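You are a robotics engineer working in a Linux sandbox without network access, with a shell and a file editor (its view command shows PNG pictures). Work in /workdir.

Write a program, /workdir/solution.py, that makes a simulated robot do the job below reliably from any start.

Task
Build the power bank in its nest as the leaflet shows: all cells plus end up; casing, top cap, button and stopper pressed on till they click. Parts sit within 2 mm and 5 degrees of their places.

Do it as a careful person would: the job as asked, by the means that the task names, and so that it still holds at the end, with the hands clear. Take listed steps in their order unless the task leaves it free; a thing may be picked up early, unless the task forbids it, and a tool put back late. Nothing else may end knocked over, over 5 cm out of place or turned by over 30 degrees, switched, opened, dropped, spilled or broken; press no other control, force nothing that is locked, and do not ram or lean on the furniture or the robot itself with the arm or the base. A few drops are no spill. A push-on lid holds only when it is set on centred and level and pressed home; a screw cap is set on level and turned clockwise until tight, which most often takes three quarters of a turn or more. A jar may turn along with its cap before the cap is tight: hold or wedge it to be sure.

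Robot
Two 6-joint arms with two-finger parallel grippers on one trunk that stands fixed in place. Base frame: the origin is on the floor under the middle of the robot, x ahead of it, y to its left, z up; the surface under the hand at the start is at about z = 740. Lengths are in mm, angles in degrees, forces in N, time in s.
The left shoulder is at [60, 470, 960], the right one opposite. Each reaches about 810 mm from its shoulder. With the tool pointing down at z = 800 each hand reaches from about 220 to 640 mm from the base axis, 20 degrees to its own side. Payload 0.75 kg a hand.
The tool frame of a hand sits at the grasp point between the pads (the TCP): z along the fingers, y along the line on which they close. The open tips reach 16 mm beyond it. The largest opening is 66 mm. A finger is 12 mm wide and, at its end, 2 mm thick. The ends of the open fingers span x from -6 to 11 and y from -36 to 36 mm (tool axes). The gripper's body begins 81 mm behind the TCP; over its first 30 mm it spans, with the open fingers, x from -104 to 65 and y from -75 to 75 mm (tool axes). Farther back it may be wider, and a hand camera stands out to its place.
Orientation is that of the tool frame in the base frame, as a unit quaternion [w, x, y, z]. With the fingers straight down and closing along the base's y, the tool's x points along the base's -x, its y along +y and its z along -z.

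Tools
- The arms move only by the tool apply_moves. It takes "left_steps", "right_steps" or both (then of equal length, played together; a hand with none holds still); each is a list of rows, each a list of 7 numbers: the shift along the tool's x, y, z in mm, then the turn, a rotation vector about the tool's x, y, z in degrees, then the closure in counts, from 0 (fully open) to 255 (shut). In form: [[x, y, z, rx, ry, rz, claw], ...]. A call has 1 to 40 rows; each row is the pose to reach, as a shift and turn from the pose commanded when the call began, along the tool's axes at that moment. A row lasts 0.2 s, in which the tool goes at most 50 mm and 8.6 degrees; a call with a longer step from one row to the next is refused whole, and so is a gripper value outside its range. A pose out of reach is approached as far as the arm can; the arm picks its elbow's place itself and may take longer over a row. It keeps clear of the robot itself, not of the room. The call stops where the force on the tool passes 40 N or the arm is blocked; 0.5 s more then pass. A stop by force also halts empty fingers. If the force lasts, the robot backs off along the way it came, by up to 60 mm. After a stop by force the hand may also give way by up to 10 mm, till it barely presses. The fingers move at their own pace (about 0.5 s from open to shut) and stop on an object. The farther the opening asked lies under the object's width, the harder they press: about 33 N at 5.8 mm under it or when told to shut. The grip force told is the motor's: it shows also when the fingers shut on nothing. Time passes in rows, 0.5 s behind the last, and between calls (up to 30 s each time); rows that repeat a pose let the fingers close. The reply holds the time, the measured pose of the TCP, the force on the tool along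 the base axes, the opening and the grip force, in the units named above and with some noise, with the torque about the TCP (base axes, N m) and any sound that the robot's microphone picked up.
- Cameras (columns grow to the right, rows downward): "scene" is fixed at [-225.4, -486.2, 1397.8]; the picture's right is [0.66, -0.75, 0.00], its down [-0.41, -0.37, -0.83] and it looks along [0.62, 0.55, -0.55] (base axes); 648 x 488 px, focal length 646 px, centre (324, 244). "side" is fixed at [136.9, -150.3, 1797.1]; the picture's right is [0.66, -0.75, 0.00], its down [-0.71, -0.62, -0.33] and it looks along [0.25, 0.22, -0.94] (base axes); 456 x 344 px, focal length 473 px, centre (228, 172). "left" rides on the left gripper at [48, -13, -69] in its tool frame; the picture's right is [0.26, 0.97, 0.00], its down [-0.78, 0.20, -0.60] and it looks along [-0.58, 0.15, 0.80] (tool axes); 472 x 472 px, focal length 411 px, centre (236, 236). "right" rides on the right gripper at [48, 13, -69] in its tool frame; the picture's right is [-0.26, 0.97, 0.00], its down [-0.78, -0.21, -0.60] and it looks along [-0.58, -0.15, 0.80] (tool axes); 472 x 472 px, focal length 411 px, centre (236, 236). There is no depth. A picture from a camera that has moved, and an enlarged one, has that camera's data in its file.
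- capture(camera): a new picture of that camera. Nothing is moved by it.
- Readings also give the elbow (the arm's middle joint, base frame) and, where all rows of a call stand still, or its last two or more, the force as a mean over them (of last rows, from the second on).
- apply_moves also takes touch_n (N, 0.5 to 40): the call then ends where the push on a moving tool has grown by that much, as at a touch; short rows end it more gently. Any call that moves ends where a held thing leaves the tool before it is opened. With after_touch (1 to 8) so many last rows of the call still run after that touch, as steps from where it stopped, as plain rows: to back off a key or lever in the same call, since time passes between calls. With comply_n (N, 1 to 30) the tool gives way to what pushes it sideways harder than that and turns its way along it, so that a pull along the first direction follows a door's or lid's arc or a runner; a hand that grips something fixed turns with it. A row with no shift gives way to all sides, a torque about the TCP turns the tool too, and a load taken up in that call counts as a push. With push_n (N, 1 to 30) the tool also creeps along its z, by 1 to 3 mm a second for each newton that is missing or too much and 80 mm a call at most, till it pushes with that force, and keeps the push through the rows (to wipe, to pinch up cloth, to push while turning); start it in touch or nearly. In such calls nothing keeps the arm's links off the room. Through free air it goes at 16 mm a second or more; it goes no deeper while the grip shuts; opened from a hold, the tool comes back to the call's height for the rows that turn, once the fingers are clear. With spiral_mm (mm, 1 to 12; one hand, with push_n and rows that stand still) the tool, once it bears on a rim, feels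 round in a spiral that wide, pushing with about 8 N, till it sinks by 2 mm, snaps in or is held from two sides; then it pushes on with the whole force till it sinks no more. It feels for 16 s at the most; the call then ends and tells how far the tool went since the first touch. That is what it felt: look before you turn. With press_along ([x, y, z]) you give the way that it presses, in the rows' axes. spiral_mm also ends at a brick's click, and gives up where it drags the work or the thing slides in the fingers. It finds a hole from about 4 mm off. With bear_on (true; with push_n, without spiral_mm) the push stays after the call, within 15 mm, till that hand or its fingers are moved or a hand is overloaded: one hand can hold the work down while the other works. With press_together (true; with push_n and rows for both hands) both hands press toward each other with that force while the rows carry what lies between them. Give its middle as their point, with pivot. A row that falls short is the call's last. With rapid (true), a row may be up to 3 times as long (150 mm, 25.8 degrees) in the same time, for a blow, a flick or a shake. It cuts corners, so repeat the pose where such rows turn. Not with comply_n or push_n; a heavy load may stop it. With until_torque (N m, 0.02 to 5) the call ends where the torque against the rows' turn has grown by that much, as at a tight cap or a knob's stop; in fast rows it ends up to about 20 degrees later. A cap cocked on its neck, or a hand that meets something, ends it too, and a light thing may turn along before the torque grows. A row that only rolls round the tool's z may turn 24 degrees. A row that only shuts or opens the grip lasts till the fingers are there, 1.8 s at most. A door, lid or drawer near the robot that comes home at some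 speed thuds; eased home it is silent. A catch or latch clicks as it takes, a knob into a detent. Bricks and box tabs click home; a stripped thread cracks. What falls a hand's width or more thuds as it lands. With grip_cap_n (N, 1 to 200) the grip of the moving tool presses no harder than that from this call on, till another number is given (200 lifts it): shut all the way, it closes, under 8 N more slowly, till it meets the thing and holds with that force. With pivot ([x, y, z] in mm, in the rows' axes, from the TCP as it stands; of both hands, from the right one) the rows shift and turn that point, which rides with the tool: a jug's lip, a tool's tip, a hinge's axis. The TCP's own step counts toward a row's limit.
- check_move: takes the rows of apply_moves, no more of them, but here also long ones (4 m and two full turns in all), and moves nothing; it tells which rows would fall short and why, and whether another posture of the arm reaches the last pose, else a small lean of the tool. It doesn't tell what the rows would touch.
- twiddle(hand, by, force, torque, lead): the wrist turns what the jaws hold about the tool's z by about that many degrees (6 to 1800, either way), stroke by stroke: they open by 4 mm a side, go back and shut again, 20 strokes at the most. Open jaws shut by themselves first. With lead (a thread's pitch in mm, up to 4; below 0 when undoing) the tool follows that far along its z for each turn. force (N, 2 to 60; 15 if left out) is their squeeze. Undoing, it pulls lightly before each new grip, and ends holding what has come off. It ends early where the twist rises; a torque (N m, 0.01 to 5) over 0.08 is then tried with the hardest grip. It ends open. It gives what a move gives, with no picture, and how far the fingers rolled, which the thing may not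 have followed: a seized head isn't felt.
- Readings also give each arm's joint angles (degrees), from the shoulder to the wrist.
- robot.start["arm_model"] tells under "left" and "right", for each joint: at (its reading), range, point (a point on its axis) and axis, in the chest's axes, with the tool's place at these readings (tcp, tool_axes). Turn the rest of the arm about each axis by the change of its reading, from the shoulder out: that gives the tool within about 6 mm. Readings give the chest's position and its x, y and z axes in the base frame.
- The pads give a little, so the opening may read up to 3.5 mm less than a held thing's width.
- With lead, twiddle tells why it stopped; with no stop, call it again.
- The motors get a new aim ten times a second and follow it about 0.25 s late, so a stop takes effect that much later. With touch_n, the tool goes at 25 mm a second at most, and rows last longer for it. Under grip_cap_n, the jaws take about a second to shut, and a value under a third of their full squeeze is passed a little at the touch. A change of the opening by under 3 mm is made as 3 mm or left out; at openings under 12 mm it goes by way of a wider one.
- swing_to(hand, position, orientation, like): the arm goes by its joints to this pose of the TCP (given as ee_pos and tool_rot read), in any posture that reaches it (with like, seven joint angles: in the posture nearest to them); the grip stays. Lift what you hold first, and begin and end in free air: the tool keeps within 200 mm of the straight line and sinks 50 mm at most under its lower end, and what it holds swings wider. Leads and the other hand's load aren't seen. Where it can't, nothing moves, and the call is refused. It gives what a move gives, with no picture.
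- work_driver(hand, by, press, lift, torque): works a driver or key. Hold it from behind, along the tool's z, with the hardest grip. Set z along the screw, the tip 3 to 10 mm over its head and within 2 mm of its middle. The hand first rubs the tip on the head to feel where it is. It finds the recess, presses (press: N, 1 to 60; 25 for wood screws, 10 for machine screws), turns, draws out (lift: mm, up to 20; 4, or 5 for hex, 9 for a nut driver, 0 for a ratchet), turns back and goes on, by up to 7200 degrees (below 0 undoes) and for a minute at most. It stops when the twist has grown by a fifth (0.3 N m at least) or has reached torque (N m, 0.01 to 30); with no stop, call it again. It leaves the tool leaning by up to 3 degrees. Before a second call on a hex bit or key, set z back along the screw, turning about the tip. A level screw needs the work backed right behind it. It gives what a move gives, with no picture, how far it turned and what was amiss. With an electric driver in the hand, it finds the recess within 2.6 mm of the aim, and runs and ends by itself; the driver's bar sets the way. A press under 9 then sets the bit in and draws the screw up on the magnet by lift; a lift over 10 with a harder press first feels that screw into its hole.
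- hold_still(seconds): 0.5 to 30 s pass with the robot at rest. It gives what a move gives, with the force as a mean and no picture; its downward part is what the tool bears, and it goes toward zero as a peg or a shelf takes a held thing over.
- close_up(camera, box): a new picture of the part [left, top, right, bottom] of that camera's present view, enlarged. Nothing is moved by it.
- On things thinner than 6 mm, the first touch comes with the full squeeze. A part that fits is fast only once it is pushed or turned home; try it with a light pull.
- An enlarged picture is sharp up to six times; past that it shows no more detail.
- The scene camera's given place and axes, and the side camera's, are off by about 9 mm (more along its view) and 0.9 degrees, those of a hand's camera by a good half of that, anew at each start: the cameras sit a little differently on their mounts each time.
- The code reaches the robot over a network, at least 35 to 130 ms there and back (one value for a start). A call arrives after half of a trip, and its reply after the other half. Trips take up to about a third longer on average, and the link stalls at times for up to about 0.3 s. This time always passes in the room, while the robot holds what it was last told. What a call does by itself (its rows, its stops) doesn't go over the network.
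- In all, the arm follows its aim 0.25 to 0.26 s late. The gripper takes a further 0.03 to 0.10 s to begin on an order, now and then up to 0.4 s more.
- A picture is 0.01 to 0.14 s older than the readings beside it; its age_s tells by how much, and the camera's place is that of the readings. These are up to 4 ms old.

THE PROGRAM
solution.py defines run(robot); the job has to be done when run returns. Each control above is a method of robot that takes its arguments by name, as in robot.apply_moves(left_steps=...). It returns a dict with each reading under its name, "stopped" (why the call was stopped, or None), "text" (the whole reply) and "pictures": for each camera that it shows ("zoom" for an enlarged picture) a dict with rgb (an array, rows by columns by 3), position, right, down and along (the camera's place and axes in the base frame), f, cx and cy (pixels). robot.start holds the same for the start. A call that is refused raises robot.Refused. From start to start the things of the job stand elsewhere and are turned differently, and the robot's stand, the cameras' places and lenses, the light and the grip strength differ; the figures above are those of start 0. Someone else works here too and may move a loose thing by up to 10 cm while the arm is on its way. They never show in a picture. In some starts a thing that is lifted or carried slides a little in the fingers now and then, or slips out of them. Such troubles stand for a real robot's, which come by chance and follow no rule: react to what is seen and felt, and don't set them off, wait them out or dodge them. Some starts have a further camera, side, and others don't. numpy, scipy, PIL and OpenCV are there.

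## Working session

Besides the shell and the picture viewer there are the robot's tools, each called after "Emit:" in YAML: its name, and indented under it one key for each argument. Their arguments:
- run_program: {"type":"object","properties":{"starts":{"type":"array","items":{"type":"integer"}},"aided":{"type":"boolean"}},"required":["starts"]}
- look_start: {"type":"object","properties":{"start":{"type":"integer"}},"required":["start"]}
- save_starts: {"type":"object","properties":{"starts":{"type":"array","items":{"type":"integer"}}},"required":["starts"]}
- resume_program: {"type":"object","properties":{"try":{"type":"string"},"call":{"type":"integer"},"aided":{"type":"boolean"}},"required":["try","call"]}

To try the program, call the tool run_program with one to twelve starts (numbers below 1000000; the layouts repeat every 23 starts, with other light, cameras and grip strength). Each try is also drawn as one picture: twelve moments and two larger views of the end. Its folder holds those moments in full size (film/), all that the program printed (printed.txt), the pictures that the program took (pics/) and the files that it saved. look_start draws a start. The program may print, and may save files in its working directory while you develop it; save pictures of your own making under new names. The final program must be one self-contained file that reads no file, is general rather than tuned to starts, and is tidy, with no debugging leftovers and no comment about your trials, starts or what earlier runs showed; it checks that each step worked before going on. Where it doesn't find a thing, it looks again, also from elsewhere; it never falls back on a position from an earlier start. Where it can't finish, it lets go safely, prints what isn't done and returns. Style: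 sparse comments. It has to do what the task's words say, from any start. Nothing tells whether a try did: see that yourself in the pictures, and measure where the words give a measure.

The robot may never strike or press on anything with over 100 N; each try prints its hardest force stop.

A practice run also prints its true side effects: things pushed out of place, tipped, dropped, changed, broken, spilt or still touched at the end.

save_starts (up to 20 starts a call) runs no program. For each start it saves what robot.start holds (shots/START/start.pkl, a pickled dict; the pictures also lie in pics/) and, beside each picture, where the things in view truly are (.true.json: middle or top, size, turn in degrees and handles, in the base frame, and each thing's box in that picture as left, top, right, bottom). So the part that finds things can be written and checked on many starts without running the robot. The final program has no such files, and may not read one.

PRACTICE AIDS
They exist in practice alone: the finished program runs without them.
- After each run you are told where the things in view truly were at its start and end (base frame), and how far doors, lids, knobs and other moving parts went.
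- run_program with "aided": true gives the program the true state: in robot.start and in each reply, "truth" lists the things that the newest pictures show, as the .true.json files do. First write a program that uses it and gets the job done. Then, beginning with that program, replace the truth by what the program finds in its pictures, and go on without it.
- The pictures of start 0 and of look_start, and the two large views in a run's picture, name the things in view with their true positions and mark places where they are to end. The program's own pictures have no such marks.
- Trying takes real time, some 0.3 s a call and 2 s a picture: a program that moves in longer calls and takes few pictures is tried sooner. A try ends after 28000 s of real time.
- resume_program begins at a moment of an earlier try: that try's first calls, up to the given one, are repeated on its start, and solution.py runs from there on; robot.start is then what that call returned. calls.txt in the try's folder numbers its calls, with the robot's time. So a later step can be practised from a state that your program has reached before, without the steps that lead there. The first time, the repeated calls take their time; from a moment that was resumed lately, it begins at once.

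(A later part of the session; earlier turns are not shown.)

```bash
cd /workdir; cat src/l_work.py
```

```text
# ---------------------------------------------------------------- the steps of the leaflet

# A rim that a part meets at some height over its seat: the play there along and across the nest, and whose rim it is.
Gate = collections.namedtuple('Gate', 'height play guide', defaults=(None,))


class Step:
    """A part, what it goes on, its seat there and the gates on the way.

    The fingertips can land at the height rim over the seat; the part may then still be spare too high.
    A part that cannot be held nearly all the way in goes in at a slope, one end first.
    """

    def __init__(self, kind, base, seat, gates, rim=-99, spare=0, slope=0, clicks=False):
        self.kind, self.base, self.seat, self.gates = kind, base, pose(seat), gates
        self.rim, self.spare, self.slope, self.clicks = rim, spare, slope, clicks


STEPS = [
    Step('bottom cap', 'nest', (0, 0, 0), [Gate(8.7, (0.6, 1.0))]),
    Step('green plate', 'bottom cap', (0, 0, 4), [Gate(7, (1.0, 0.3))], rim=7, spare=2, slope=9),
    Step('black holder', 'bottom cap', (0, 0, 6), [Gate(5, (0.4, 0.4))], rim=5, spare=1.5),
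    *[Step('cell', 'black holder', (k * PITCH, 0, 0.6), [Gate(11.4, (0.45, 0.45))]) for k in range(-2, 3)],
    Step('orange holder', 'black holder', (0, 0, 57.6), [Gate(8, (0.7, 0.7), 'cell')]),
    Step('red plate', 'orange holder', (0, 0, 10.25), [Gate(4.75, (0.45, 0.45))], rim=0, spare=3),
    Step('board', 'orange holder', (0, 0, 12.35), [Gate(2.65, (0.45, 0.45))], rim=-2.1, spare=1.4),
    Step('casing', 'bottom cap', (0, 0, 4),
         [Gate(75, (0.8, 0.8), 'orange holder'), Gate(14, (0.7, 0.7)), Gate(7, (0.45, 0.45))], clicks=True),
    Step('top cap', 'casing', (0, 0, 76.8), [Gate(5.2, (0.45, 0.45))], rim=5.2, spare=2.2, clicks=True),
    Step('button', 'top cap', (32, 0, 5.15), [Gate(4.9, (0.6, 0.6))], rim=4.85, spare=2.2, clicks=True),
    Step('stopper', 'top cap', (-28, 0, 4.8), [Gate(5.2, (0.6, 0.6))], rim=5.2, spare=2.2, clicks=True),
]
# Thin plates roll out of a hard grip.
LIGHT_GRIP, HARD_GRIP = 5, 200
PUSHES = (8, 15, 22, 28, 33)
DITHER = 0.9 * np.array([(0, 0), (0, 0), (0, 1), (0, -1), (1, 0), (-1, 0), (1, 1), (-1, -1), (-1, 1), (1, -1), (0, 2), (0, -2)])


def sloped(kind, T, slope):
    """The pose T with one end raised, the other still on its level."""
    return T @ pose(abs(np.sin(np.radians(slope))) * SHAPES[kind].hi[0] * EZ, about(1, slope))


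def backed(T, distance):
    return T @ pose((0, 0, -distance))


def feet_of(mesh):
    """The corners of a long part's underside, or the middle of a short one's."""
    return np.array([(x * mesh.hi[0], y * mesh.hi[1], 0) for x, y in CORNERS]) if mesh.hi[0] > 45 else np.zeros((1, 3))


class Fitting:
    """Puts the part that an arm holds into its seat, while the other arm watches."""

    def __init__(self, job, step, leg):
        self.job, self.rig, self.step, self.leg, self.arm, self.thing = job, job.rig, step, leg, leg.arm, leg.arm.load
        self.base, self.axes, self.gate = job.part(step.base), job.nest.T[:3, :3], step.gates[0]
        self.stack = [self.base] if self.base is job.nest else job.built[job.built.index(self.base):]
        self.relative, self.clicks = inv(self.base.T) @ leg.end, job.rig.clicks
        feet = feet_of(self.thing.mesh)
        level = apply(leg.end, feet)[:, 2]
        self.feet = feet[level < level.min() + 2]
        self.uphill = self.axes.T @ unit((leg.end[:3, 3] - apply(leg.end, self.feet).mean(0)) * (1, 1, 0)) * (step.slope > 0)

    def tool_at(self, height, aside=(0, 0, 0)):
        """The tool pose that has the part so high over its place, as the present gate wants it."""
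        guides = [thing.T[:3, 3] for thing in self.stack if thing.kind == self.gate.guide]
        shift = (np.mean(guides, 0) - self.base.T[:3, 3]) * (1, 1, 0) if guides else 0
        return shifted(self.base.T @ self.relative, height * EZ + self.axes @ aside + shift) @ inv(self.arm.grasp)

    def points(self):
        return apply(self.arm.grasp, self.feet)

    def height(self):
        """How high the part's leading corners are over their places."""
        return apply(self.arm.tool(), self.points())[:, 2] - apply(self.tool_at(0), self.points())[:, 2]

    def lowest(self):
        """The height at which the fingertips land."""
        tips = apply(self.tool_at(0), opened(FINGER_ENDS, self.leg.grasp.width))[:, 2].min()
        return max(self.job.seat(self.step)[2, 3] + self.step.rim - tips, 0)

    def fit_stack(self, shots, cov):
        group = [(thing.mesh, inv(self.base.T) @ thing.T) for thing in self.stack]
        return Fit(shots, group, self.base.T, cov, self.job.hiding(self.stack, shots), count=400)

    def sight_stack(self, shots, shift):
        fit = self.fit_stack(shots, spread((shift, shift * 0.7, 0.3), (0.2, 0.2, shift * 0.6)))
        if fit.points > 100 and fit.score < 0.2:
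            raise Lost('the %s is not in its place' % self.base.kind)
        change = levelled(fit.T, self.base.T[2, 3]) @ inv(self.base.T)
        for thing in self.job.built if self.base is not self.job.nest else []:
            thing.T = change @ thing.T
        if self.base is self.job.nest:
            self.base.T = change @ self.base.T

    def scene(self):
        T = self.arm.tool() @ self.arm.grasp if self.arm.load else self.thing.T
        return np.r_[box_of(*self.base.body()), box_of(self.thing.mesh, T)]

    def shots(self):
        """A picture by the working hand and one by the watching hand, which is put right by how it first showed the stack."""
        own, side = self.rig.shot(self.arm), self.rig.shot(self.watcher, self.scene())
        if self.correction is None:
            self.correction = self.base.T @ inv(self.fit_stack([side], spread(1.2, 0.3)).T)
        side.T = self.correction @ side.T
        return [own, side]

    def look(self):
        shots = self.shots()
        self.sight_stack(shots, 0.7)
        self.job.sight_load(self.arm, shots)
        return shots

    def approach(self):
        job, arm, rig, seat = self.job, self.arm, self.rig, self.job.seat(self.step)
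        others = [thing for thing in self.stack if thing.kind == self.thing.kind]
        away = -4 * sum(np.sign(x) for thing in others if abs(x := (inv(seat) @ thing.T)[0, 3]) < 1.5 * PITCH)
        entry = max(self.gate.height, *(box_of(*thing.body())[:, 2].max() - seat[2, 3] for thing in self.stack if thing not in others))
        job.travel(arm, arm.joints(reachable(arm, self.tool_at(entry + 21, (away, 34, 0)))))
        shot = rig.shot(arm)
        job.sight_load(arm, [shot])
        self.sight_stack([shot], 1.5)
        rig.line(arm, self.tool_at(entry + 17, (away, 0, 0)), 12)
        rig.line(arm, self.tool_at(entry + 7, (away / 4, 0, 0)), 5)
        self.watcher, self.correction = job.watch(arm, self.scene()), None
        if job.check_poles(self.thing, self.look()) < 0:
            arm.grasp = inv(arm.tool()) @ self.thing.T
            raise Trouble('the cell is upside down')

    def descend(self, height):
        """Goes down in short stretches that keep the part on its line."""
        start = self.height().mean()
        for level in np.linspace(start, height, int(abs(start - height) / 14) + 2)[1:]:
            self.rig.line(self.arm, self.tool_at(level, 2 * self.uphill), 5, free=False)
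            if level > height:
                box = apply(self.arm.grasp, box_of(self.thing.mesh, ALONE))
                self.rig.steer(self.arm, self.tool_at(level), box, (1.2, 1.2, 3), 3, self.axes)
        if start - height > 20:
            self.look()

    def enter(self):
        """Gets the part past the present gate; where it lands on the rim, looks again and tries a little to the side."""
        arm, rig, gate = self.arm, self.rig, self.gate
        depth = max(gate.height - 3.5, self.lowest() - 0.5)
        inside = max(gate.height - 1.9, self.lowest() + 0.9)
        for aside in DITHER:
            q = arm.joints(self.tool_at(gate.height, np.r_[aside, 0] + 2 * self.uphill))
            arc = arm.motion(q, self.points()).mean(0)[:, 1]
            axes = self.axes - np.outer(EZ, arc @ self.axes / arc[2]) * (1, 1, 0)
            rig.steer(arm, arm.tool(q + SHOULDER * 2.5 / arc[2]), self.points(), (*gate.play, 1.1), 10, axes)
            rig.dip(arm, self.points().mean(0), self.height().mean() - depth)
            if self.height().max() > inside and self.thing.kind not in PLATES:
                rig.bear(arm, arm.tool(), self.points().mean(0), 5)
            if self.thing.kind != 'cell' or self.height().max() > inside:
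                self.look()
            if self.height().max() < inside:
                return
            rig.line(arm, shifted(arm.tool(), (gate.height + 4.5 - self.height().min()) * EZ), 4, free=False)
            self.look()
            rig.line(arm, self.tool_at(gate.height + 3, 2 * self.uphill), 4)
        raise Trouble('the %s does not go in' % self.thing.kind)

    def lower(self):
        """Takes the part on down as far as it goes in the hand."""
        arm, rig, low = self.arm, self.rig, self.lowest()
        if self.step.slope:
            for level in np.linspace(self.height().mean(), low + 1, 3)[1:]:
                rig.steer(arm, self.tool_at(level, 2 * self.uphill), self.points(), (1, 0.4, 0.6), 2, self.axes)
            rig.steer(arm, self.tool_at(low + 0.5, -0.5 * self.uphill), self.points(), (0.5, 0.5, 0.7), 4, self.axes)
        elif self.height().mean() > low + 0.5:
            rig.line(arm, self.tool_at(low - 0.7), 3, free=False)
        if self.height().mean() > low + 1.2 and self.thing.kind not in PLATES and not self.step.clicks:
            rig.bear(arm, arm.tool(), self.points().mean(0), 7)
            if self.height().mean() > low + 3.5:
                raise Trouble('the %s jams' % self.thing.kind)

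    def clicked(self):
        return self.rig.clicks > self.clicks

    def press(self, arm, point):
        """Pushes down harder and harder till there is a click."""
        start = arm.tool()
        for force in PUSHES:
            if not self.clicked():
                self.rig.bear(arm, shifted(start, (arm.tool() - start)[2, 3] * EZ), point, force)
        self.rig.bear(arm, arm.tool(), point, 0)

    def seen(self):
        """Where the part lies now that it is let go, and how far its corners are from their places."""
        job, thing, shots = self.job, self.thing, self.shots()
        seat = min(twins_of(thing.kind, job.seat(self.step)), key=lambda T: norm(gap(T, thing.T)[3:]))
        best = job.refit(thing, shots, spread((1.2, 1.2, 0.4), (0.5, 0.5, 1)), seat)
        high, (length, width, _) = self.step.gates[-1].height, thing.mesh.hi
        tilts = [about(axis, sign * min(np.degrees(high / size / 2), 20)) for axis, size in ((0, width), (1, length)) for sign in (-1, 1)]
        for askew in [pose(high * EZ), *(pose(high / 2 * EZ, R) for R in tilts if length > 45)]:
            fit = job.refit(thing, shots, spread(1.5, (3, 1.5, 1.5), self.axes), seat @ askew)
            if fit.score > best.score + 0.04:
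                best = fit
        if best.score < 0.2:
            raise Lost('the %s is gone from its seat' % thing.kind)
        feet = feet_of(thing.mesh)
        thing.T = best.T
        return apply(best.T, feet) - apply(seat, feet)

    def settle(self, off):
        """Nudges a part that lies on a rim toward its place, with a fingertip near its worse end."""
        ends = off.reshape(2, 2, 3).mean(1)
        worse = int(np.argmax(norm(ends)))
        normal = self.thing.T[:3, 2] * (1, 1, 0)
        way = unit(-ends[worse] * (1, 1, 0) / 2 + unit(normal) * min(norm(normal) / 0.03, 1))
        spot = apply(self.thing.T, ((2 * worse - 1) * 42, 0, 2 if self.thing.kind in PLATES else self.thing.mesh.hi[2]))
        arm, _ = self.job.touch(spot)
        self.rig.line(arm, shifted(arm.tool(), way * (norm(ends[worse, :2]) + 2.5) - EZ), 2, free=False)
        self.job.withdraw(arm)

    def review(self):
        """Brings both cameras back to look at the part."""
        self.job.look_over(self.arm, self.thing, self.leg.hold)
        self.watcher, self.correction = self.job.watch(self.arm, self.scene()), None

    def check(self):
        """Makes sure that the part let go lies in its seat, or ready to be pressed home."""
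        limit = self.gate.height - 1.2 if self.step.clicks else 1.8
        for attempt in range(5):
            off = self.seen()
            if off[:, 2].max() < limit or self.clicked():
                return
            if attempt == 4 or self.thing.kind in ('cell', 'casing', *SMALL) or norm(off).max() > 12:
                raise Trouble('the %s is not in its seat' % self.thing.kind)
            self.settle(off)
            self.review()

    def run(self):
        job, arm, thing, step = self.job, self.arm, self.thing, self.step
        self.approach()
        for self.gate in step.gates:
            self.descend(self.gate.height + 3)
            self.enter()
        self.lower()
        if step.clicks and self.lowest() < 0.3:
            self.press(arm, self.points().mean(0))
        job.let_go(arm, self.leg.release)
        self.check()
        for _ in range(3):
            if step.clicks and not self.clicked() and thing.kind != 'casing':
                presser, point = job.touch(apply(thing.T, (0, 0, thing.mesh.hi[2])))
                self.press(presser, point)
                job.withdraw(presser)
        if step.clicks and not self.clicked():
            job.doubts.append('the %s did not click' % thing.kind)
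        thing.T, thing.step = levelled(thing.T, job.seat(step)[2, 3]), step
        job.loose.remove(thing)
        job.built.append(thing)


# ---------------------------------------------------------------- handling the parts

class Leg:
    """One carry of a part: by which arm and grasp, from which pose to which, and whether that is its seat."""

    def __init__(self, thing, arms, grasps, legs, cost):
        source, target, choice = legs[0]
        self.thing, self.cost, self.last = thing, cost, len(legs) == 1
        self.arm, self.grasp = arms[choice // len(grasps)], grasps[choice % len(grasps)]
        self.start, skew = source.ways[source.way[choice]]
        self.hold = inv(self.start) @ skewed(self.start @ self.grasp.T, *skew)
        self.end = target.ways[target.way[choice]][0]
        self.opening, self.release, self.failures = source.opening[choice], target.opening[choice], 0


def squared(grasp, planned):
    """A part's pose in the tool frame, centred between the fingers and flat to them as the planned grasp has it."""
    pinch = apply(planned.T, TIP)
    R = turn_onto(grasp[:3, :3] @ planned.T[:3, 1], EY) @ grasp[:3, :3]
    return pose(apply(grasp, pinch) * (1, 0, 1) - R @ pinch, R)


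class Builder(Table):

    def __init__(self, robot):
        super().__init__(robot)
        self.leg, self.stale, self.doubts = None, True, []

    def part(self, kind):
        return next(thing for thing in [self.nest] + self.built if thing.kind == kind)

    def seat(self, step):
< truncated lines 292-319 >
...l = Station([sloped(thing.kind, T, slope) for T in twins_of(thing.kind, seat) for slope in {step.slope, -step.slope}])
        floor = np.maximum(stack if thing.kind == 'cell' else seat[2, 3] + step.rim - step.spare, rest).astype(np.float32)
        rate_stations(self.arms, grasps, [goal], Room(then, floor))
        goal.cost[~np.tile([grasp.last for grasp in grasps], 2)] = np.inf
        stops = None
        for skews in (SQUARE,) if held else (SQUARE, ASKEW):
            start = Station(twins_of(thing.kind, thing.T), skews=skews)
            rate_stations(self.arms, grasps, [start], Room(now))
            if held:
                start.cost[:] = np.inf
                start.cost[(self.arms.index(held.arm) + 1) * len(grasps) - 1] = 0
            cost, legs = cheapest_route(start, [], goal, not aside)
            if cost > 6.5 and np.isfinite(start.cost).any():
                stops = self.stops(thing.kind, grasps, np.maximum(now, then)) if stops is None else stops
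                cost, legs = cheapest_route(start, stops, goal, not aside)
            if legs:
                return Leg(thing, self.arms, grasps, legs, cost)

    def spots(self, heights, radius, near):
        """Free places on the table, away from the nest."""
        area = self.area & (norm(GRID_POINTS - self.nest.T[:2, 3]) > 70)
        return free_spots(heights, area, radius + 12, near) or free_spots(heights, area, radius, near)

    def stops(self, kind, grasps, heights):
        radius = norm((SHAPES[kind].hi - SHAPES[kind].lo)[[0, 2]]) / 2 + 6
        stops = stations_at(kind, self.spots(heights, radius, (self.nest.T[0, 3] - 130, self.nest.T[1, 3] / 2)))
        if stops:
            rate_stations(self.arms, grasps, stops, Room(heights))
        return stops

    def in_nest(self, thing):
        return np.all(np.abs(apply(inv(self.nest.T) @ thing.T, thing.mesh.skin)[:, :2]) < (60, 20), 1).any()

    def best_leg(self, things, aside):
        """The cheapest carry of one of the things, or else of a neighbour that is in their way."""
        legs = [leg for thing in things if (leg := self.route(thing, aside))]
        if legs:
            return min(legs, key=lambda leg: leg.cost)
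        for thing in things:
            spacing = {other: min(norm(other.middle() - X) for X in (thing.middle(), self.nest.T[:3, 3]))
                       for other in self.loose if other is not thing}
            near = sorted(spacing, key=spacing.get)[:6]
            for blockers in [[other] for other in near] + [near]:
                if self.route(thing, aside, without=blockers):
                    for other in blockers:
                        if leg := self.route(other, aside=True):
                            return leg

    def choose(self):
        """What to carry next: what lies in the nest, what the stack will put out of reach, or the part whose turn it is."""
        kind = self.steps_left()[0].kind
        due, inside = [t for t in self.loose if t.kind == kind], [t for t in self.loose if self.in_nest(t)]
        if not due:
            raise Lost('no %s is in sight' % kind)
        if inside and (leg := self.best_leg(inside, len(inside) > 1 or inside[0] not in due)):
            return leg
        for thing in self.loose:
            if thing.kind != kind and not thing.can_wait:
                thing.can_wait, waiting = True, self.route(thing, later=True)
                if not waiting or waiting.cost > 14:
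                    leg = self.route(thing, aside=True) if waiting else self.best_leg([thing], True)
                    if leg and (not waiting or leg.cost < waiting.cost):
                        thing.can_wait = False
                        return leg
        leg = self.best_leg(due, False)
        if not leg:
            self.lose(due[0])
        return leg

    def look_over(self, arm, thing, hold):
        """Takes the arm to where it sees the whole thing, near to where it will grip it."""
        room, X = self.room(), box_of(*thing.body())
        is_long = thing.mesh.hi[0] > 45
        shifts = itertools.product((45, 60, 30) if is_long else (0, 20, -15), (0, 20, -20) if is_long else (40, -40, 25, -25), (-55, -80))
        T = reachable(arm, shifted(thing.T @ hold @ pose(list(shifts)), 15 * EZ))
        for share in (0.85, 0.45):
            q = self.viewpoints(arm, T, X, room, share)
            if not len(q):
                q = self.viewpoints(arm, orbit(arm, thing.middle(), (140, 240), (0, 45)), X, room, share)
                q = q[np.argsort(np.abs(q - arm.joints(thing.T @ hold)).max(1))]
            if len(q):
                arm.opening = 66
                return self.travel(arm, q[0], room)
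        self.travel(arm, arm.joints(T[0]), room)

    def pick(self, leg):
        """Takes the thing up, unless a close look shows that the plan no longer holds."""
        arm, rig, thing = leg.arm, self.rig, leg.thing
        thing.T = leg.start
        self.look_over(arm, thing, leg.hold)
        shots = [rig.shot(arm)]
        poses = [thing.T, thing.turned(HALF_TURN)][:1 + (thing.kind in ('board', 'top cap'))]
        cov = spread((2, 2, 1.2), 3 if thing.kind in SMALL else (1, 1, 2))
        fit = max((self.locate(thing, shots, cov, T) for T in poses), key=lambda fit: fit.score)
        if fit.score < LEAST_SCORE / (1 + self.misses(thing)):
            self.lose(thing)
        change, thing.T = gap(fit.T, thing.T), fit.T
        if self.check_poles(thing, shots) < 0 or norm(change[:3]) > 5 or norm(change[3:]) > 8:
            return
        near = reachable(arm, backed(thing.T @ leg.hold, 24))
        if norm(gap(near, arm.tool())[3:]) < 10:
            rig.line(arm, near, 18, wait=1)
        else:
            self.travel(arm, arm.joints(near), self.room([thing]))
        shots.append(rig.shot(arm))
        again = self.refit(thing, shots[1:], spread(1, 1))
        if again.points > 60 and again.score < 0.4 * fit.score:
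            self.lose(thing)
        thing.T = self.refit(thing, shots, spread(1, (0.5, 0.5, 1))).T
        goal = thing.T @ leg.hold
        rig.grip(arm, leg.opening)
        rig.line(arm, backed(goal, 1), 6)
        rig.steer(arm, goal, TIP[None], (1.5, 1.0, 0.6), 8, levelled(goal, 0)[:3, :3])
        taken = inv(arm.tool()) @ thing.T
        rig.grip(arm, 0, grip_cap_n=LIGHT_GRIP if thing.kind in PLATES else HARD_GRIP)
        if not -4.5 < arm.width - leg.grasp.width < 3:
            rig.grip(arm, leg.opening)
            self.withdraw(arm)
            self.lose(thing)
        self.loose.remove(thing)
        arm.load, arm.grasp, self.leg = thing, squared(taken, leg.grasp), leg

    def sight_load(self, arm, shots):
        """Sees how the load sits in the fingers."""
        thing = arm.load
        thing.T = arm.tool() @ arm.grasp
        cov = spread((1, 0.6, 1), (2 if thing.kind in PLATES else 0.7, 1.5, 0.8), arm.tool()[:3, :3])
        fit = self.locate(thing, shots, cov, arm.tool() @ squared(arm.grasp, self.leg.grasp))
        if fit.points > 60 and fit.score < 0.17:
            self.leg.failures += 1
            raise Trouble('the %s is not seen in the hand' % thing.kind)
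        thing.T, arm.grasp = fit.T, inv(arm.tool()) @ fit.T

    def watch(self, worker, X):
        """Brings the other arm to where it sees the points X from the front."""
        arm, room, front = self.other(worker), self.room(), bearing(self.nest.T[:3, 1])
        low = Room(self.heights(), np.where(norm(GRID_POINTS - X.mean(0)[:2]) < 62, TABLE, self.heights()))
        for share, leeway, slants in ((0.85, 60, (42, 64)), (0.6, 100, (25, 64))):
            T = np.r_[orbit(arm, X.mean(0), (210, 380), slants, (front - leeway, front + leeway), 12000), arm.tool()[None]]
            q = self.viewpoints(arm, T, X, low, share)
            q = q[between_arms(arm, q, worker) > 55]
            sight = X.mean(0) - (arm.tool(q) @ arm.lens())[:, :3, 3]
            cost = (norm(sight) / 150 + (np.degrees(np.arcsin(unit(sight * (1, 1, 0)) @ self.nest.T[:3, 0])) / 35) ** 2
                    + ((angle(sight, -EZ) - 54) / 14) ** 2 + np.minimum(np.abs(q - arm.q).max(1), 40) / 60 + strain(q) / 3)
            for best in q[np.argsort(cost)[:12]]:
                if np.abs(best - arm.q).max() < 0.01:
                    return arm
                path = self.rig.course(arm, best, room)
                if between_arms(arm, path, worker).min() > 30:
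                    arm.opening = 66
                    self.rig.follow({arm: path}, wait=1)
                    return arm
        raise Trouble('the nest cannot be watched')

    def touch(self, X):
        """Sets the shut fingertips of a hand lightly on the point X; tells the arm and the point on it that touches."""
        room, options = Room(self.heights(), np.full(EXTENT, TABLE, np.float32)), []
        turns = np.array(list(itertools.product(range(0, 360, 15), range(-40, 41, 5))), float)
        R = self.nest.T[:3, :3] @ about(2, turns[:, 0]) @ DOWN @ about(1, turns[:, 1])
        points = TIP + 4.5 * np.outer(np.clip(-R[:, 2, 0] / 0.08, -1, 1), EX)
        T = pose(X - (R @ points[..., None])[..., 0], R)
        for arm in self.arms:
            cost = rate_tool(arm, T, np.zeros(len(T)), room)[0] + (turns[:, 1] / 25) ** 2 + np.abs(R[:, :, 1] @ self.nest.T[:3, 0])
            options.append((cost.min(), arm, cost.argmin()))
        cost, arm, k = min(options, key=lambda option: option[0])
        if not np.isfinite(cost):
            raise Trouble('out of reach')
        self.travel(arm, arm.joints(shifted(T[k], 14 * EZ)))
        self.rig.grip(arm, 0, grip_cap_n=HARD_GRIP)
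        self.rig.line(arm, shifted(T[k], 3 * EZ), 5)
        self.rig.steer(arm, shifted(T[k], 2.5 * EZ), points[k][None], (0.7, 0.7, 1), 6, self.nest.T[:3, :3])
        self.rig.dip(arm, points[k], apply(arm.tool(), points[k])[2] - X[2] + 1.5)
        return arm, points[k]

    def withdraw(self, arm):
        """Backs an empty hand out the way it came."""
        self.rig.line(arm, reachable(arm, backed(arm.tool(), 40)), 10, free=False)

    def rise(self, arm):
        """Lifts the hand and its load straight up till they are clear of everything under them."""
        room = self.room()
        need = np.clip(22 - room.over(room.tight, arm.tool(), hand_points(arm)), 0, 110)
        if need > 8:
            self.rig.line(arm, shifted(arm.tool(), max(need, 25) * EZ), 8, free=False)

    def let_go(self, arm, opening):
        """Eases off any push, opens the fingers and backs away; the load is a loose thing again."""
        thing = arm.load
        thing.T = arm.tool() @ arm.grasp
        self.rig.grip(arm, arm.opening)
        arm.load = None
        self.loose.append(thing)
        self.rig.grip(arm, opening)
        self.withdraw(arm)

    def put_down(self, leg):
        """Sets the load on the table, to be taken again later or in another way."""
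        arm, rig, thing = leg.arm, self.rig, leg.thing
        self.travel(arm, arm.joints(reachable(arm, shifted(leg.end, 25 * EZ) @ inv(arm.grasp))))
        self.sight_load(arm, [rig.shot(arm)])
        rig.line(arm, shifted(leg.end, 4 * EZ) @ inv(arm.grasp), 8)
        rig.line(arm, shifted(leg.end, -1.5 * EZ) @ inv(arm.grasp), 2.5, free=False)
        self.let_go(arm, leg.release)
        thing.T = pose((*thing.T[:2, 3], leg.end[2, 3]), leg.end[:3, :3])
        thing.examined, thing.can_wait = thing.kind not in SMALL, True

    def abandon(self, arm):
        """Opens the hand just over a free spot, whatever it may still hold."""
        heights, T = self.heights(), arm.tool()
        drop = apply(T, hand_points(arm))[:, 2].min() - T[2, 3]
        for spot in self.spots(heights, 45, (T[:2, 3] + (350, 150 * arm.side)) / 2):
            low = pose(spot + (4 - drop) * EZ, T[:3, :3])
            if np.isfinite(strain(arm.joints(low))) and Room(heights).for_hand(low, 66) > 3:
                self.travel(arm, arm.joints(reachable(arm, shifted(low, 25 * EZ))))
                self.rig.line(arm, low, 6, free=False)
                break
        arm.load, self.stale = None, True
        self.rig.grip(arm, min(arm.width + 20, 66))
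        self.rise(arm)

    def deliver(self, leg):
        """Takes the load to its seat or to the table; plans anew if it has slid in the fingers or did not go in."""
        arm, thing = leg.arm, leg.thing
        self.rise(arm)
        if arm.width < min(0.8, leg.grasp.width - 4.5):
            arm.load = None
            raise Lost('the %s has slipped out' % thing.kind)
        if arm.width < leg.grasp.width - 4.5 or leg.failures > 3:
            return self.abandon(arm)
        self.sight_load(arm, [self.rig.shot(arm)])
        slide = gap(inv(arm.grasp), leg.grasp.T)
        if leg.failures or self.stale or norm(slide[:3]) > 4 or norm(slide[3:]) > 6:
            due = thing.kind == self.steps_left()[0].kind and not any(map(self.in_nest, self.loose))
            self.leg = self.route(thing, aside=not due or self.stale or leg.failures > 1, held=leg)
            if not self.leg:
                return self.abandon(arm)
            self.leg.failures, leg = leg.failures, self.leg
        leg.failures += 1
        if leg.last:
            Fitting(self, self.steps_left()[0], leg).run()
        else:
            self.put_down(leg)

    def steady(self):
        """Gets an arm that was stopped into free air, where its commanded pose can be set again."""
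        for arm in self.arms:
            if not arm.aim_known:
                self.rise(arm)
                self.rig.anchor(arm)

    def advance(self):
        self.steady()
        unknown = [thing for thing in self.loose if not thing.examined]
        if any(arm.load for arm in self.arms):
            self.deliver(self.leg)
        elif self.stale:
            if self.built:
                self.audit()
            self.survey()
            self.stale = False
        elif unknown:
            self.examine(unknown[0])
        else:
            self.pick(self.choose())

    def build(self):
        setbacks = 0
        for _ in range(250):
            if not self.steps_left():
                return
            try:
                self.advance()
            except Exception as trouble:
                self.stale |= type(trouble) is not Trouble
                setbacks += 1
                if setbacks > 30:
                    raise

    def finish(self):
        """Lets go of anything held and takes both hands clear."""
        self.steady()
        for arm in self.arms:
            if arm.load:
                self.rise(arm)
                self.abandon(arm)
        for arm in sorted(self.arms, key=lambda arm: -arm.tool()[2, 3]):
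            self.park(arm, self.room())


def run(robot):
    job = Builder(robot)
    for stage in (job.build, job.finish):
        try:
            stage()
        except Exception as trouble:
            print('Gave up:', trouble)
    for note in job.doubts + ['the %s is not built in' % step.kind for step in job.steps_left()]:
        print('Not done:', note)
```

```bash
cd /workdir; sed -n 288,322p src/l_work.py; cat src/a_head.py src/c_parts.py
```

```text
    def part(self, kind):
        return next(thing for thing in [self.nest] + self.built if thing.kind == kind)

    def seat(self, step):
        return self.part(step.base).T @ step.seat

    def steps_left(self):
        return [step for step in STEPS if all(thing.step is not step for thing in self.built)]

    def outlook(self, thing, without):
        """The step for a thing, its seat, and the heights of the stack and of all else when its turn has come."""
        steps, stack = self.steps_left(), list(self.built)
        own = [step for step in steps if step.kind == thing.kind]
        step = own[0 if own[0] is steps[0] else -1]
        for coming in steps[:steps.index(step) + 1]:
            stack.append(Thing(coming.kind, next(t for t in [self.nest] + stack if t.kind == coming.base).T @ coming.seat))
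        gone = {earlier.kind for earlier in steps[:steps.index(step)]} - {thing.kind}
        rest = self.heights([thing, *without, *self.built, *(t for t in self.loose if t.kind in gone)])
        return step, stack[-1].T, height_map([t.body() for t in stack[:-1]]), rest

    def route(self, thing, aside=False, later=False, without=(), held=None):
        """The first leg of the best way for a thing to its seat, or None.

        aside: by way of a spot on the table; later: as it would be when its turn has come; held: the leg that has it in hand.
        """
        step, seat, stack, rest = self.outlook(thing, without)
        then, grasps = np.maximum(stack, rest), list(grasps_of(thing.kind))
        now = then if later else self.heights([thing, *without])
        if held:
            T = inv(held.arm.grasp)
            grasps.append(Grasp(apply(T, TIP), T[:3, :3], 0, held.grasp.width, 0, held.grasp.last))
        goal = Station([sloped(thing.kind, T, slope) for T in twins_of(thing.kind, seat) for slope in {step.slope, -step.slope}])
        floor = np.maximum(stack if thing.kind == 'cell' else seat[2, 3] + step.rim - step.spare, rest).astype(np.float32)
        rate_stations(self.arms, grasps, [goal], Room(then, floor))
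        goal.cost[~np.tile([grasp.last for grasp in grasps], 2)] = np.inf
"""Builds the power bank in its nest with two arms, guided by the hand cameras.

Lengths are in mm, angles in degrees unless named otherwise; poses are 4x4 matrices.
"""
import collections
import functools
import itertools

import cv2
import numpy as np
from scipy.spatial.transform import Rotation

cv2.setNumThreads(1)

TABLE = 740.0
EX, EY, EZ = np.eye(3)
DOWN = np.diag([-1.0, 1.0, -1.0])


class Trouble(Exception):
    """A step that did not work out."""


class Lost(Trouble):
    """A thing is not where it was thought to be."""


# ---------------------------------------------------------------- geometry

def norm(v):
    return np.linalg.norm(v, axis=-1)


def unit(v):
    v = np.asarray(v, float)
    return v / np.maximum(norm(v), 1e-12)[..., None]


def rot(v):
    return Rotation.from_rotvec(np.array(v, float), degrees=True).as_matrix()


def rotvec(R):
    return Rotation.from_matrix(R).as_rotvec(degrees=True)


def about(axis, degrees):
    a = np.radians(degrees)
    i, j = (axis + 1) % 3, (axis + 2) % 3
    R = np.zeros(np.shape(a) + (3, 3))
    R[..., axis, axis] = 1
    R[..., i, i] = R[..., j, j] = np.cos(a)
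    R[..., j, i], R[..., i, j] = np.sin(a), -np.sin(a)
    return R


def angle(a, b):
    return np.degrees(np.arccos(np.clip(np.sum(unit(a) * unit(b), -1), -1, 1)))


def turn_onto(a, b):
    """The smallest rotation that takes direction a to direction b."""
    axis = np.cross(a, b)
    if norm(axis) < 1e-9:
        axis = np.cross(a, EX if abs(unit(a)[0]) < 0.9 else EY)
    return rot(unit(axis) * angle(a, b))


def pose(p=(0, 0, 0), R=np.eye(3)):
    p, R = np.asarray(p, float), np.asarray(R, float)
    T = np.zeros(np.broadcast_shapes(p.shape[:-1], R.shape[:-2]) + (4, 4))
    T[..., :3, :3], T[..., :3, 3], T[..., 3, 3] = R, p, 1
    return T


def inv(T):
    Rt = np.swapaxes(T[..., :3, :3], -1, -2)
    return pose(-(Rt @ T[..., :3, 3:])[..., 0], Rt)


def apply(T, X):
    return np.asarray(X, float) @ np.swapaxes(T[..., :3, :3], -1, -2) + (T[:3, 3] if T.ndim == 2 else T[..., None, :3, 3])


def shifted(T, d):
    return pose(T[..., :3, 3] + np.asarray(d, float), T[..., :3, :3])


def nudged(T, d):
    """T shifted by d[:3] and turned about its own origin by d[3:], both in base axes."""
    return pose(T[:3, 3] + d[:3], rot(d[3:]) @ T[:3, :3])


def gap(A, B):
    """The nudge that takes B to A."""
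    return np.r_[A[:3, 3] - B[:3, 3], rotvec(A[:3, :3] @ B[:3, :3].T)]


def spread(shift, turn, axes=np.eye(3)):
    """Covariance of a nudge from its standard deviations along the given axes."""
    C = np.zeros((6, 6))
    C[:3, :3] = axes @ np.diag(np.square(shift) * np.ones(3)) @ axes.T
    C[3:, 3:] = axes @ np.diag(np.square(turn) * np.ones(3)) @ axes.T
    return C


# ---------------------------------------------------------------- the parts
# Each part's origin is the middle of its underside, with x along its length.

CORNERS = list(itertools.product((-1, 1), repeat=2))
PITCH = 20.45


def nest_shape():
    faces = block(155.5, 63.5, -10, -4, 'base', radius=5) + block(117.4, 38.8, -4, 0, 'white')
    for sx, sy in CORNERS:
        faces += loft([circle(7.1, z, sx * 71, sy * 25, 16) for z in (-4, -3.3)], 'silver')
        faces += block(17.1, 3, 0, 8.7, 'white', sx * 50.15, sy * 17.9) + block(3, 15.4, 0, 8.7, 'white', sx * 57.2, sy * 8.7)
    for sx, paint in ((1, 'green'), (-1, 'yellow')):
        faces += patch(outline(44.3, 8.3, -3.9, 0, sx * 30, -25.9), paint)
    return faces


def bottom_shape():
    return loft([outline(*loop) for loop in (
        (109, 27.6, 0, 3), (110, 28.6, 0.5, 3.5), (110, 28.6, 4, 3.5), (106.8, 25, 4, 1.5), (106.8, 25, 11, 1.5),
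        (104.4, 22.6, 11, 0.1), (104.4, 22.6, 4, 0.1))], 'black')


def green_shape():
    faces = block(103.45, 21.66, 0, 2, 'pcb')
    for k in range(-2, 3):
        faces += loft([circle(12.9, z, k * PITCH) for z in (2, 2.6)], 'silver')
    return faces


def bored(length, width, height, bore, paint):
    faces = loft([outline(length, width, z) for z in (0, height)], paint, ends=False)
    for k in range(-2, 3):
        x = k * PITCH
        x0, x1 = -length / 2 if k == -2 else x - PITCH / 2, length / 2 if k == 2 else x + PITCH / 2
        faces += loft([square_round(x0, x1, width, height, x), circle(bore, height, x), circle(bore, 0, x),
                       square_round(x0, x1, width, 0, x)], paint, ends=False)
    return faces


def cell_shape():
    body = loft([circle(d, z, n=32) for d, z in ((15, 0), (18, 1.5), (18, 62.9), (15, 64.4))], 'purple')
    return (body + patch(circle(14, -0.05)[::-1], 'silver') + patch(circle(14.95, 64.45), 'white')
            + loft([circle(7.9, z) for z in (64.4, 65)], 'silver'))


def orange_shape():
    faces = bored(103.2, 21.7, 8.85, 19.6, 'orange')
    faces += loft([outline(*loop) for loop in ((103.2, 21.7, 8.85), (103.2, 21.7, 10.25), (96.9, 11.6, 10.25),
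                                               (96.9, 11.6, 8.85), (103.2, 21.7, 8.85))], 'orange', ends=False)
    for sx, sy in CORNERS:
        faces += block(7.5, 1.1, 10.25, 15, 'orange', sx * 47.85, sy * 10.3)
        faces += block(1.1, 7.2, 10.25, 15, 'orange', sx * 51.05, sy * 7.25)
    return faces


def board_shape():
    return (block(99.6, 18.3, 0, 1.3, 'blue') + block(13.8, 6.35, 1.3, 10.7, 'silver', -28)
            + patch(outline(12, 4.55, 10.75, 0, -28), 'hole') + block(9, 3.8, 1.3, 10.6, 'silver', -2, radius=1.85)
            + block(10, 10, 1.3, 6.2, 'ink', 13, radius=2) + block(6, 6, 1.3, 5, 'silver', 32)
            + loft([circle(3.5, z, 32, n=12) for z in (5, 11)], 'hole'))


def casing_shape():
    loops = [outline(110, 28.4, z, 2, steps=2) for z in (0, 82)] + [outline(107.85, 26.25, z, 0.9, steps=2) for z in (82, 0)]
    return loft(loops + loops[:1], 'grey', ends=False)


def top_shape():
    faces = loft([outline(*loop) for loop in ((106.9, 24.9, 0, 1.5), (106.9, 24.9, 5.2, 1.5), (110.5, 29, 5.2, 3.5),
                                              (110.5, 29, 9.5, 3.5), (109.5, 28, 10, 3))], 'black')
    for x, length, width, radius in ((-28, 14.7, 7.4, 1), (32, 8.75, 8.75, 1), (-2, 10.8, 5.1, 2.5)):
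        faces += loft([outline(length, width, 10.05, radius, x),
                       outline(length - 2.8, width - 2.8, 10.05, max(radius - 1.4, 0.05), x)], 'silver', ends=False)
    for x in (9, 13, 17, 21):
        faces += patch(circle(2, 10.05, x, n=8), 'silver')
    return faces


def button_shape():
    return loft([circle(d, z) for d, z in ((3.2, 0), (5.75, 1.3), (5.75, 4.85), (11.8, 4.85), (12.8, 5.35), (12.8, 11.5),
                                           (11.8, 12))], 'green')


def stopper_shape():
    return (loft([outline(9.2, 1.7, 0), outline(11.8, 4.3, 1.3), outline(11.8, 4.3, 5.2)], 'yellow')
            + loft([outline(*loop) for loop in ((16.1, 9.1, 5.2, 2.5), (17.1, 10.1, 5.7, 3), (17.1, 10.1, 11.5, 3),
                                                (16.1, 9.1, 12, 2.5))], 'yellow'))


def cell_mat_shape():
    faces = block(205, 290, 0, 6, 'white', radius=6)
    for k in range(-2, 3):
        faces += loft([outline(size, size, z, 0, 40 * k, 122) for size, z in ((26, 6), (26, 20), (21, 20), (21, 6))], 'white')
    return faces + block(20, 13, 6, 11, 'white', -35, -114) + block(13, 13, 6, 11, 'white', 35, -114)


def leaflet_shape():
    return loft([outline(440, 193, 0, 0, 0, 86.5), outline(440, 10, 265, 0, 0, 130)], 'white')


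# Cuts through a finger in the tool frame: z, the span in x, and its inner and outer face from the pad.
FINGER_SECTIONS = np.array([(-57, -17, 24, 6, 25), (-50, -25, 32, 5.6, 25), (-40, -24, 32, 4.8, 24.5),
                            (-33, -19.5, 24, 4.2, 23), (-27, -16.4, 18, 3.7, 21), (16, -1.5, 8.6, 0, 1.2)])


def finger_shape(side):
    return loft([outline(x1 - x0, outer - inner, z, 0, (x0 + x1) / 2, side * (outer + inner) / 2)
                 for z, x0, x1, inner, outer in FINGER_SECTIONS], 'finger')


SHAPES = {name: Mesh(faces) for name, faces in {
    'nest': nest_shape(), 'bottom cap': bottom_shape(), 'green plate': green_shape(),
    'black holder': bored(103.4, 21.7, 12, 20, 'black'), 'cell': cell_shape(), 'orange holder': orange_shape(),
    'red plate': block(99.35, 18, 0, 2, 'red') + patch(outline(90, 5.3, 2.1), 'silver'), 'board': board_shape(),
    'casing': casing_shape(), 'top cap': top_shape(), 'stopper': stopper_shape(), 'button': button_shape(),
    'cell mat': cell_mat_shape(), 'narrow mat': block(150, 290, 0, 6, 'white', radius=6), 'leaflet': leaflet_shape(),
    'box': block(154, 110, 0, 95, 'white', 0, 45), 'riser': block(84, 8, -7, -0.5, 'white'),
}.items()}
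FINGERS = {side: Mesh(finger_shape(side)) for side in (-1, 1)}

UPRIGHT, OVER, ON_SIDE = np.eye(3), about(0, 180), about(0, 90)
HALF_TURN = about(2, 180)


class Kind:
    """A kind of part: its colour, the ways it can lie (with how likely each is), and what turns leave it the same."""

    def __init__(self, colour, rests=(), twins=(HALF_TURN,), count=1, is_round=False):
        self.colour, self.rests, self.count, self.is_round = colour, [(UPRIGHT, 1.0), *rests], count, is_round
        self.twins = [UPRIGHT, *twins]


KINDS = {
    'bottom cap': Kind('black'), 'green plate': Kind('green'), 'black holder': Kind('black'),
    'cell': Kind('purple', [(ON_SIDE, 1.0), (about(0, 45), 0.9)], (), 5, True),
    'orange holder': Kind('orange'), 'red plate': Kind('red'), 'board': Kind('blue', twins=()),
    'casing': Kind('grey', [(ON_SIDE, 1.0)], (HALF_TURN, OVER, OVER @ HALF_TURN)), 'top cap': Kind('black', twins=()),
    'stopper': Kind('yellow', [(OVER, 1.0), (ON_SIDE, 0.95), (about(0, 62), 0.95)]),
    'button': Kind('green', [(OVER, 1.0), (ON_SIDE, 0.95), (about(0, 55), 0.95)], (), 1, True),
}
PLATES, SMALL = ('green plate', 'red plate', 'board'), ('button', 'stopper')
```

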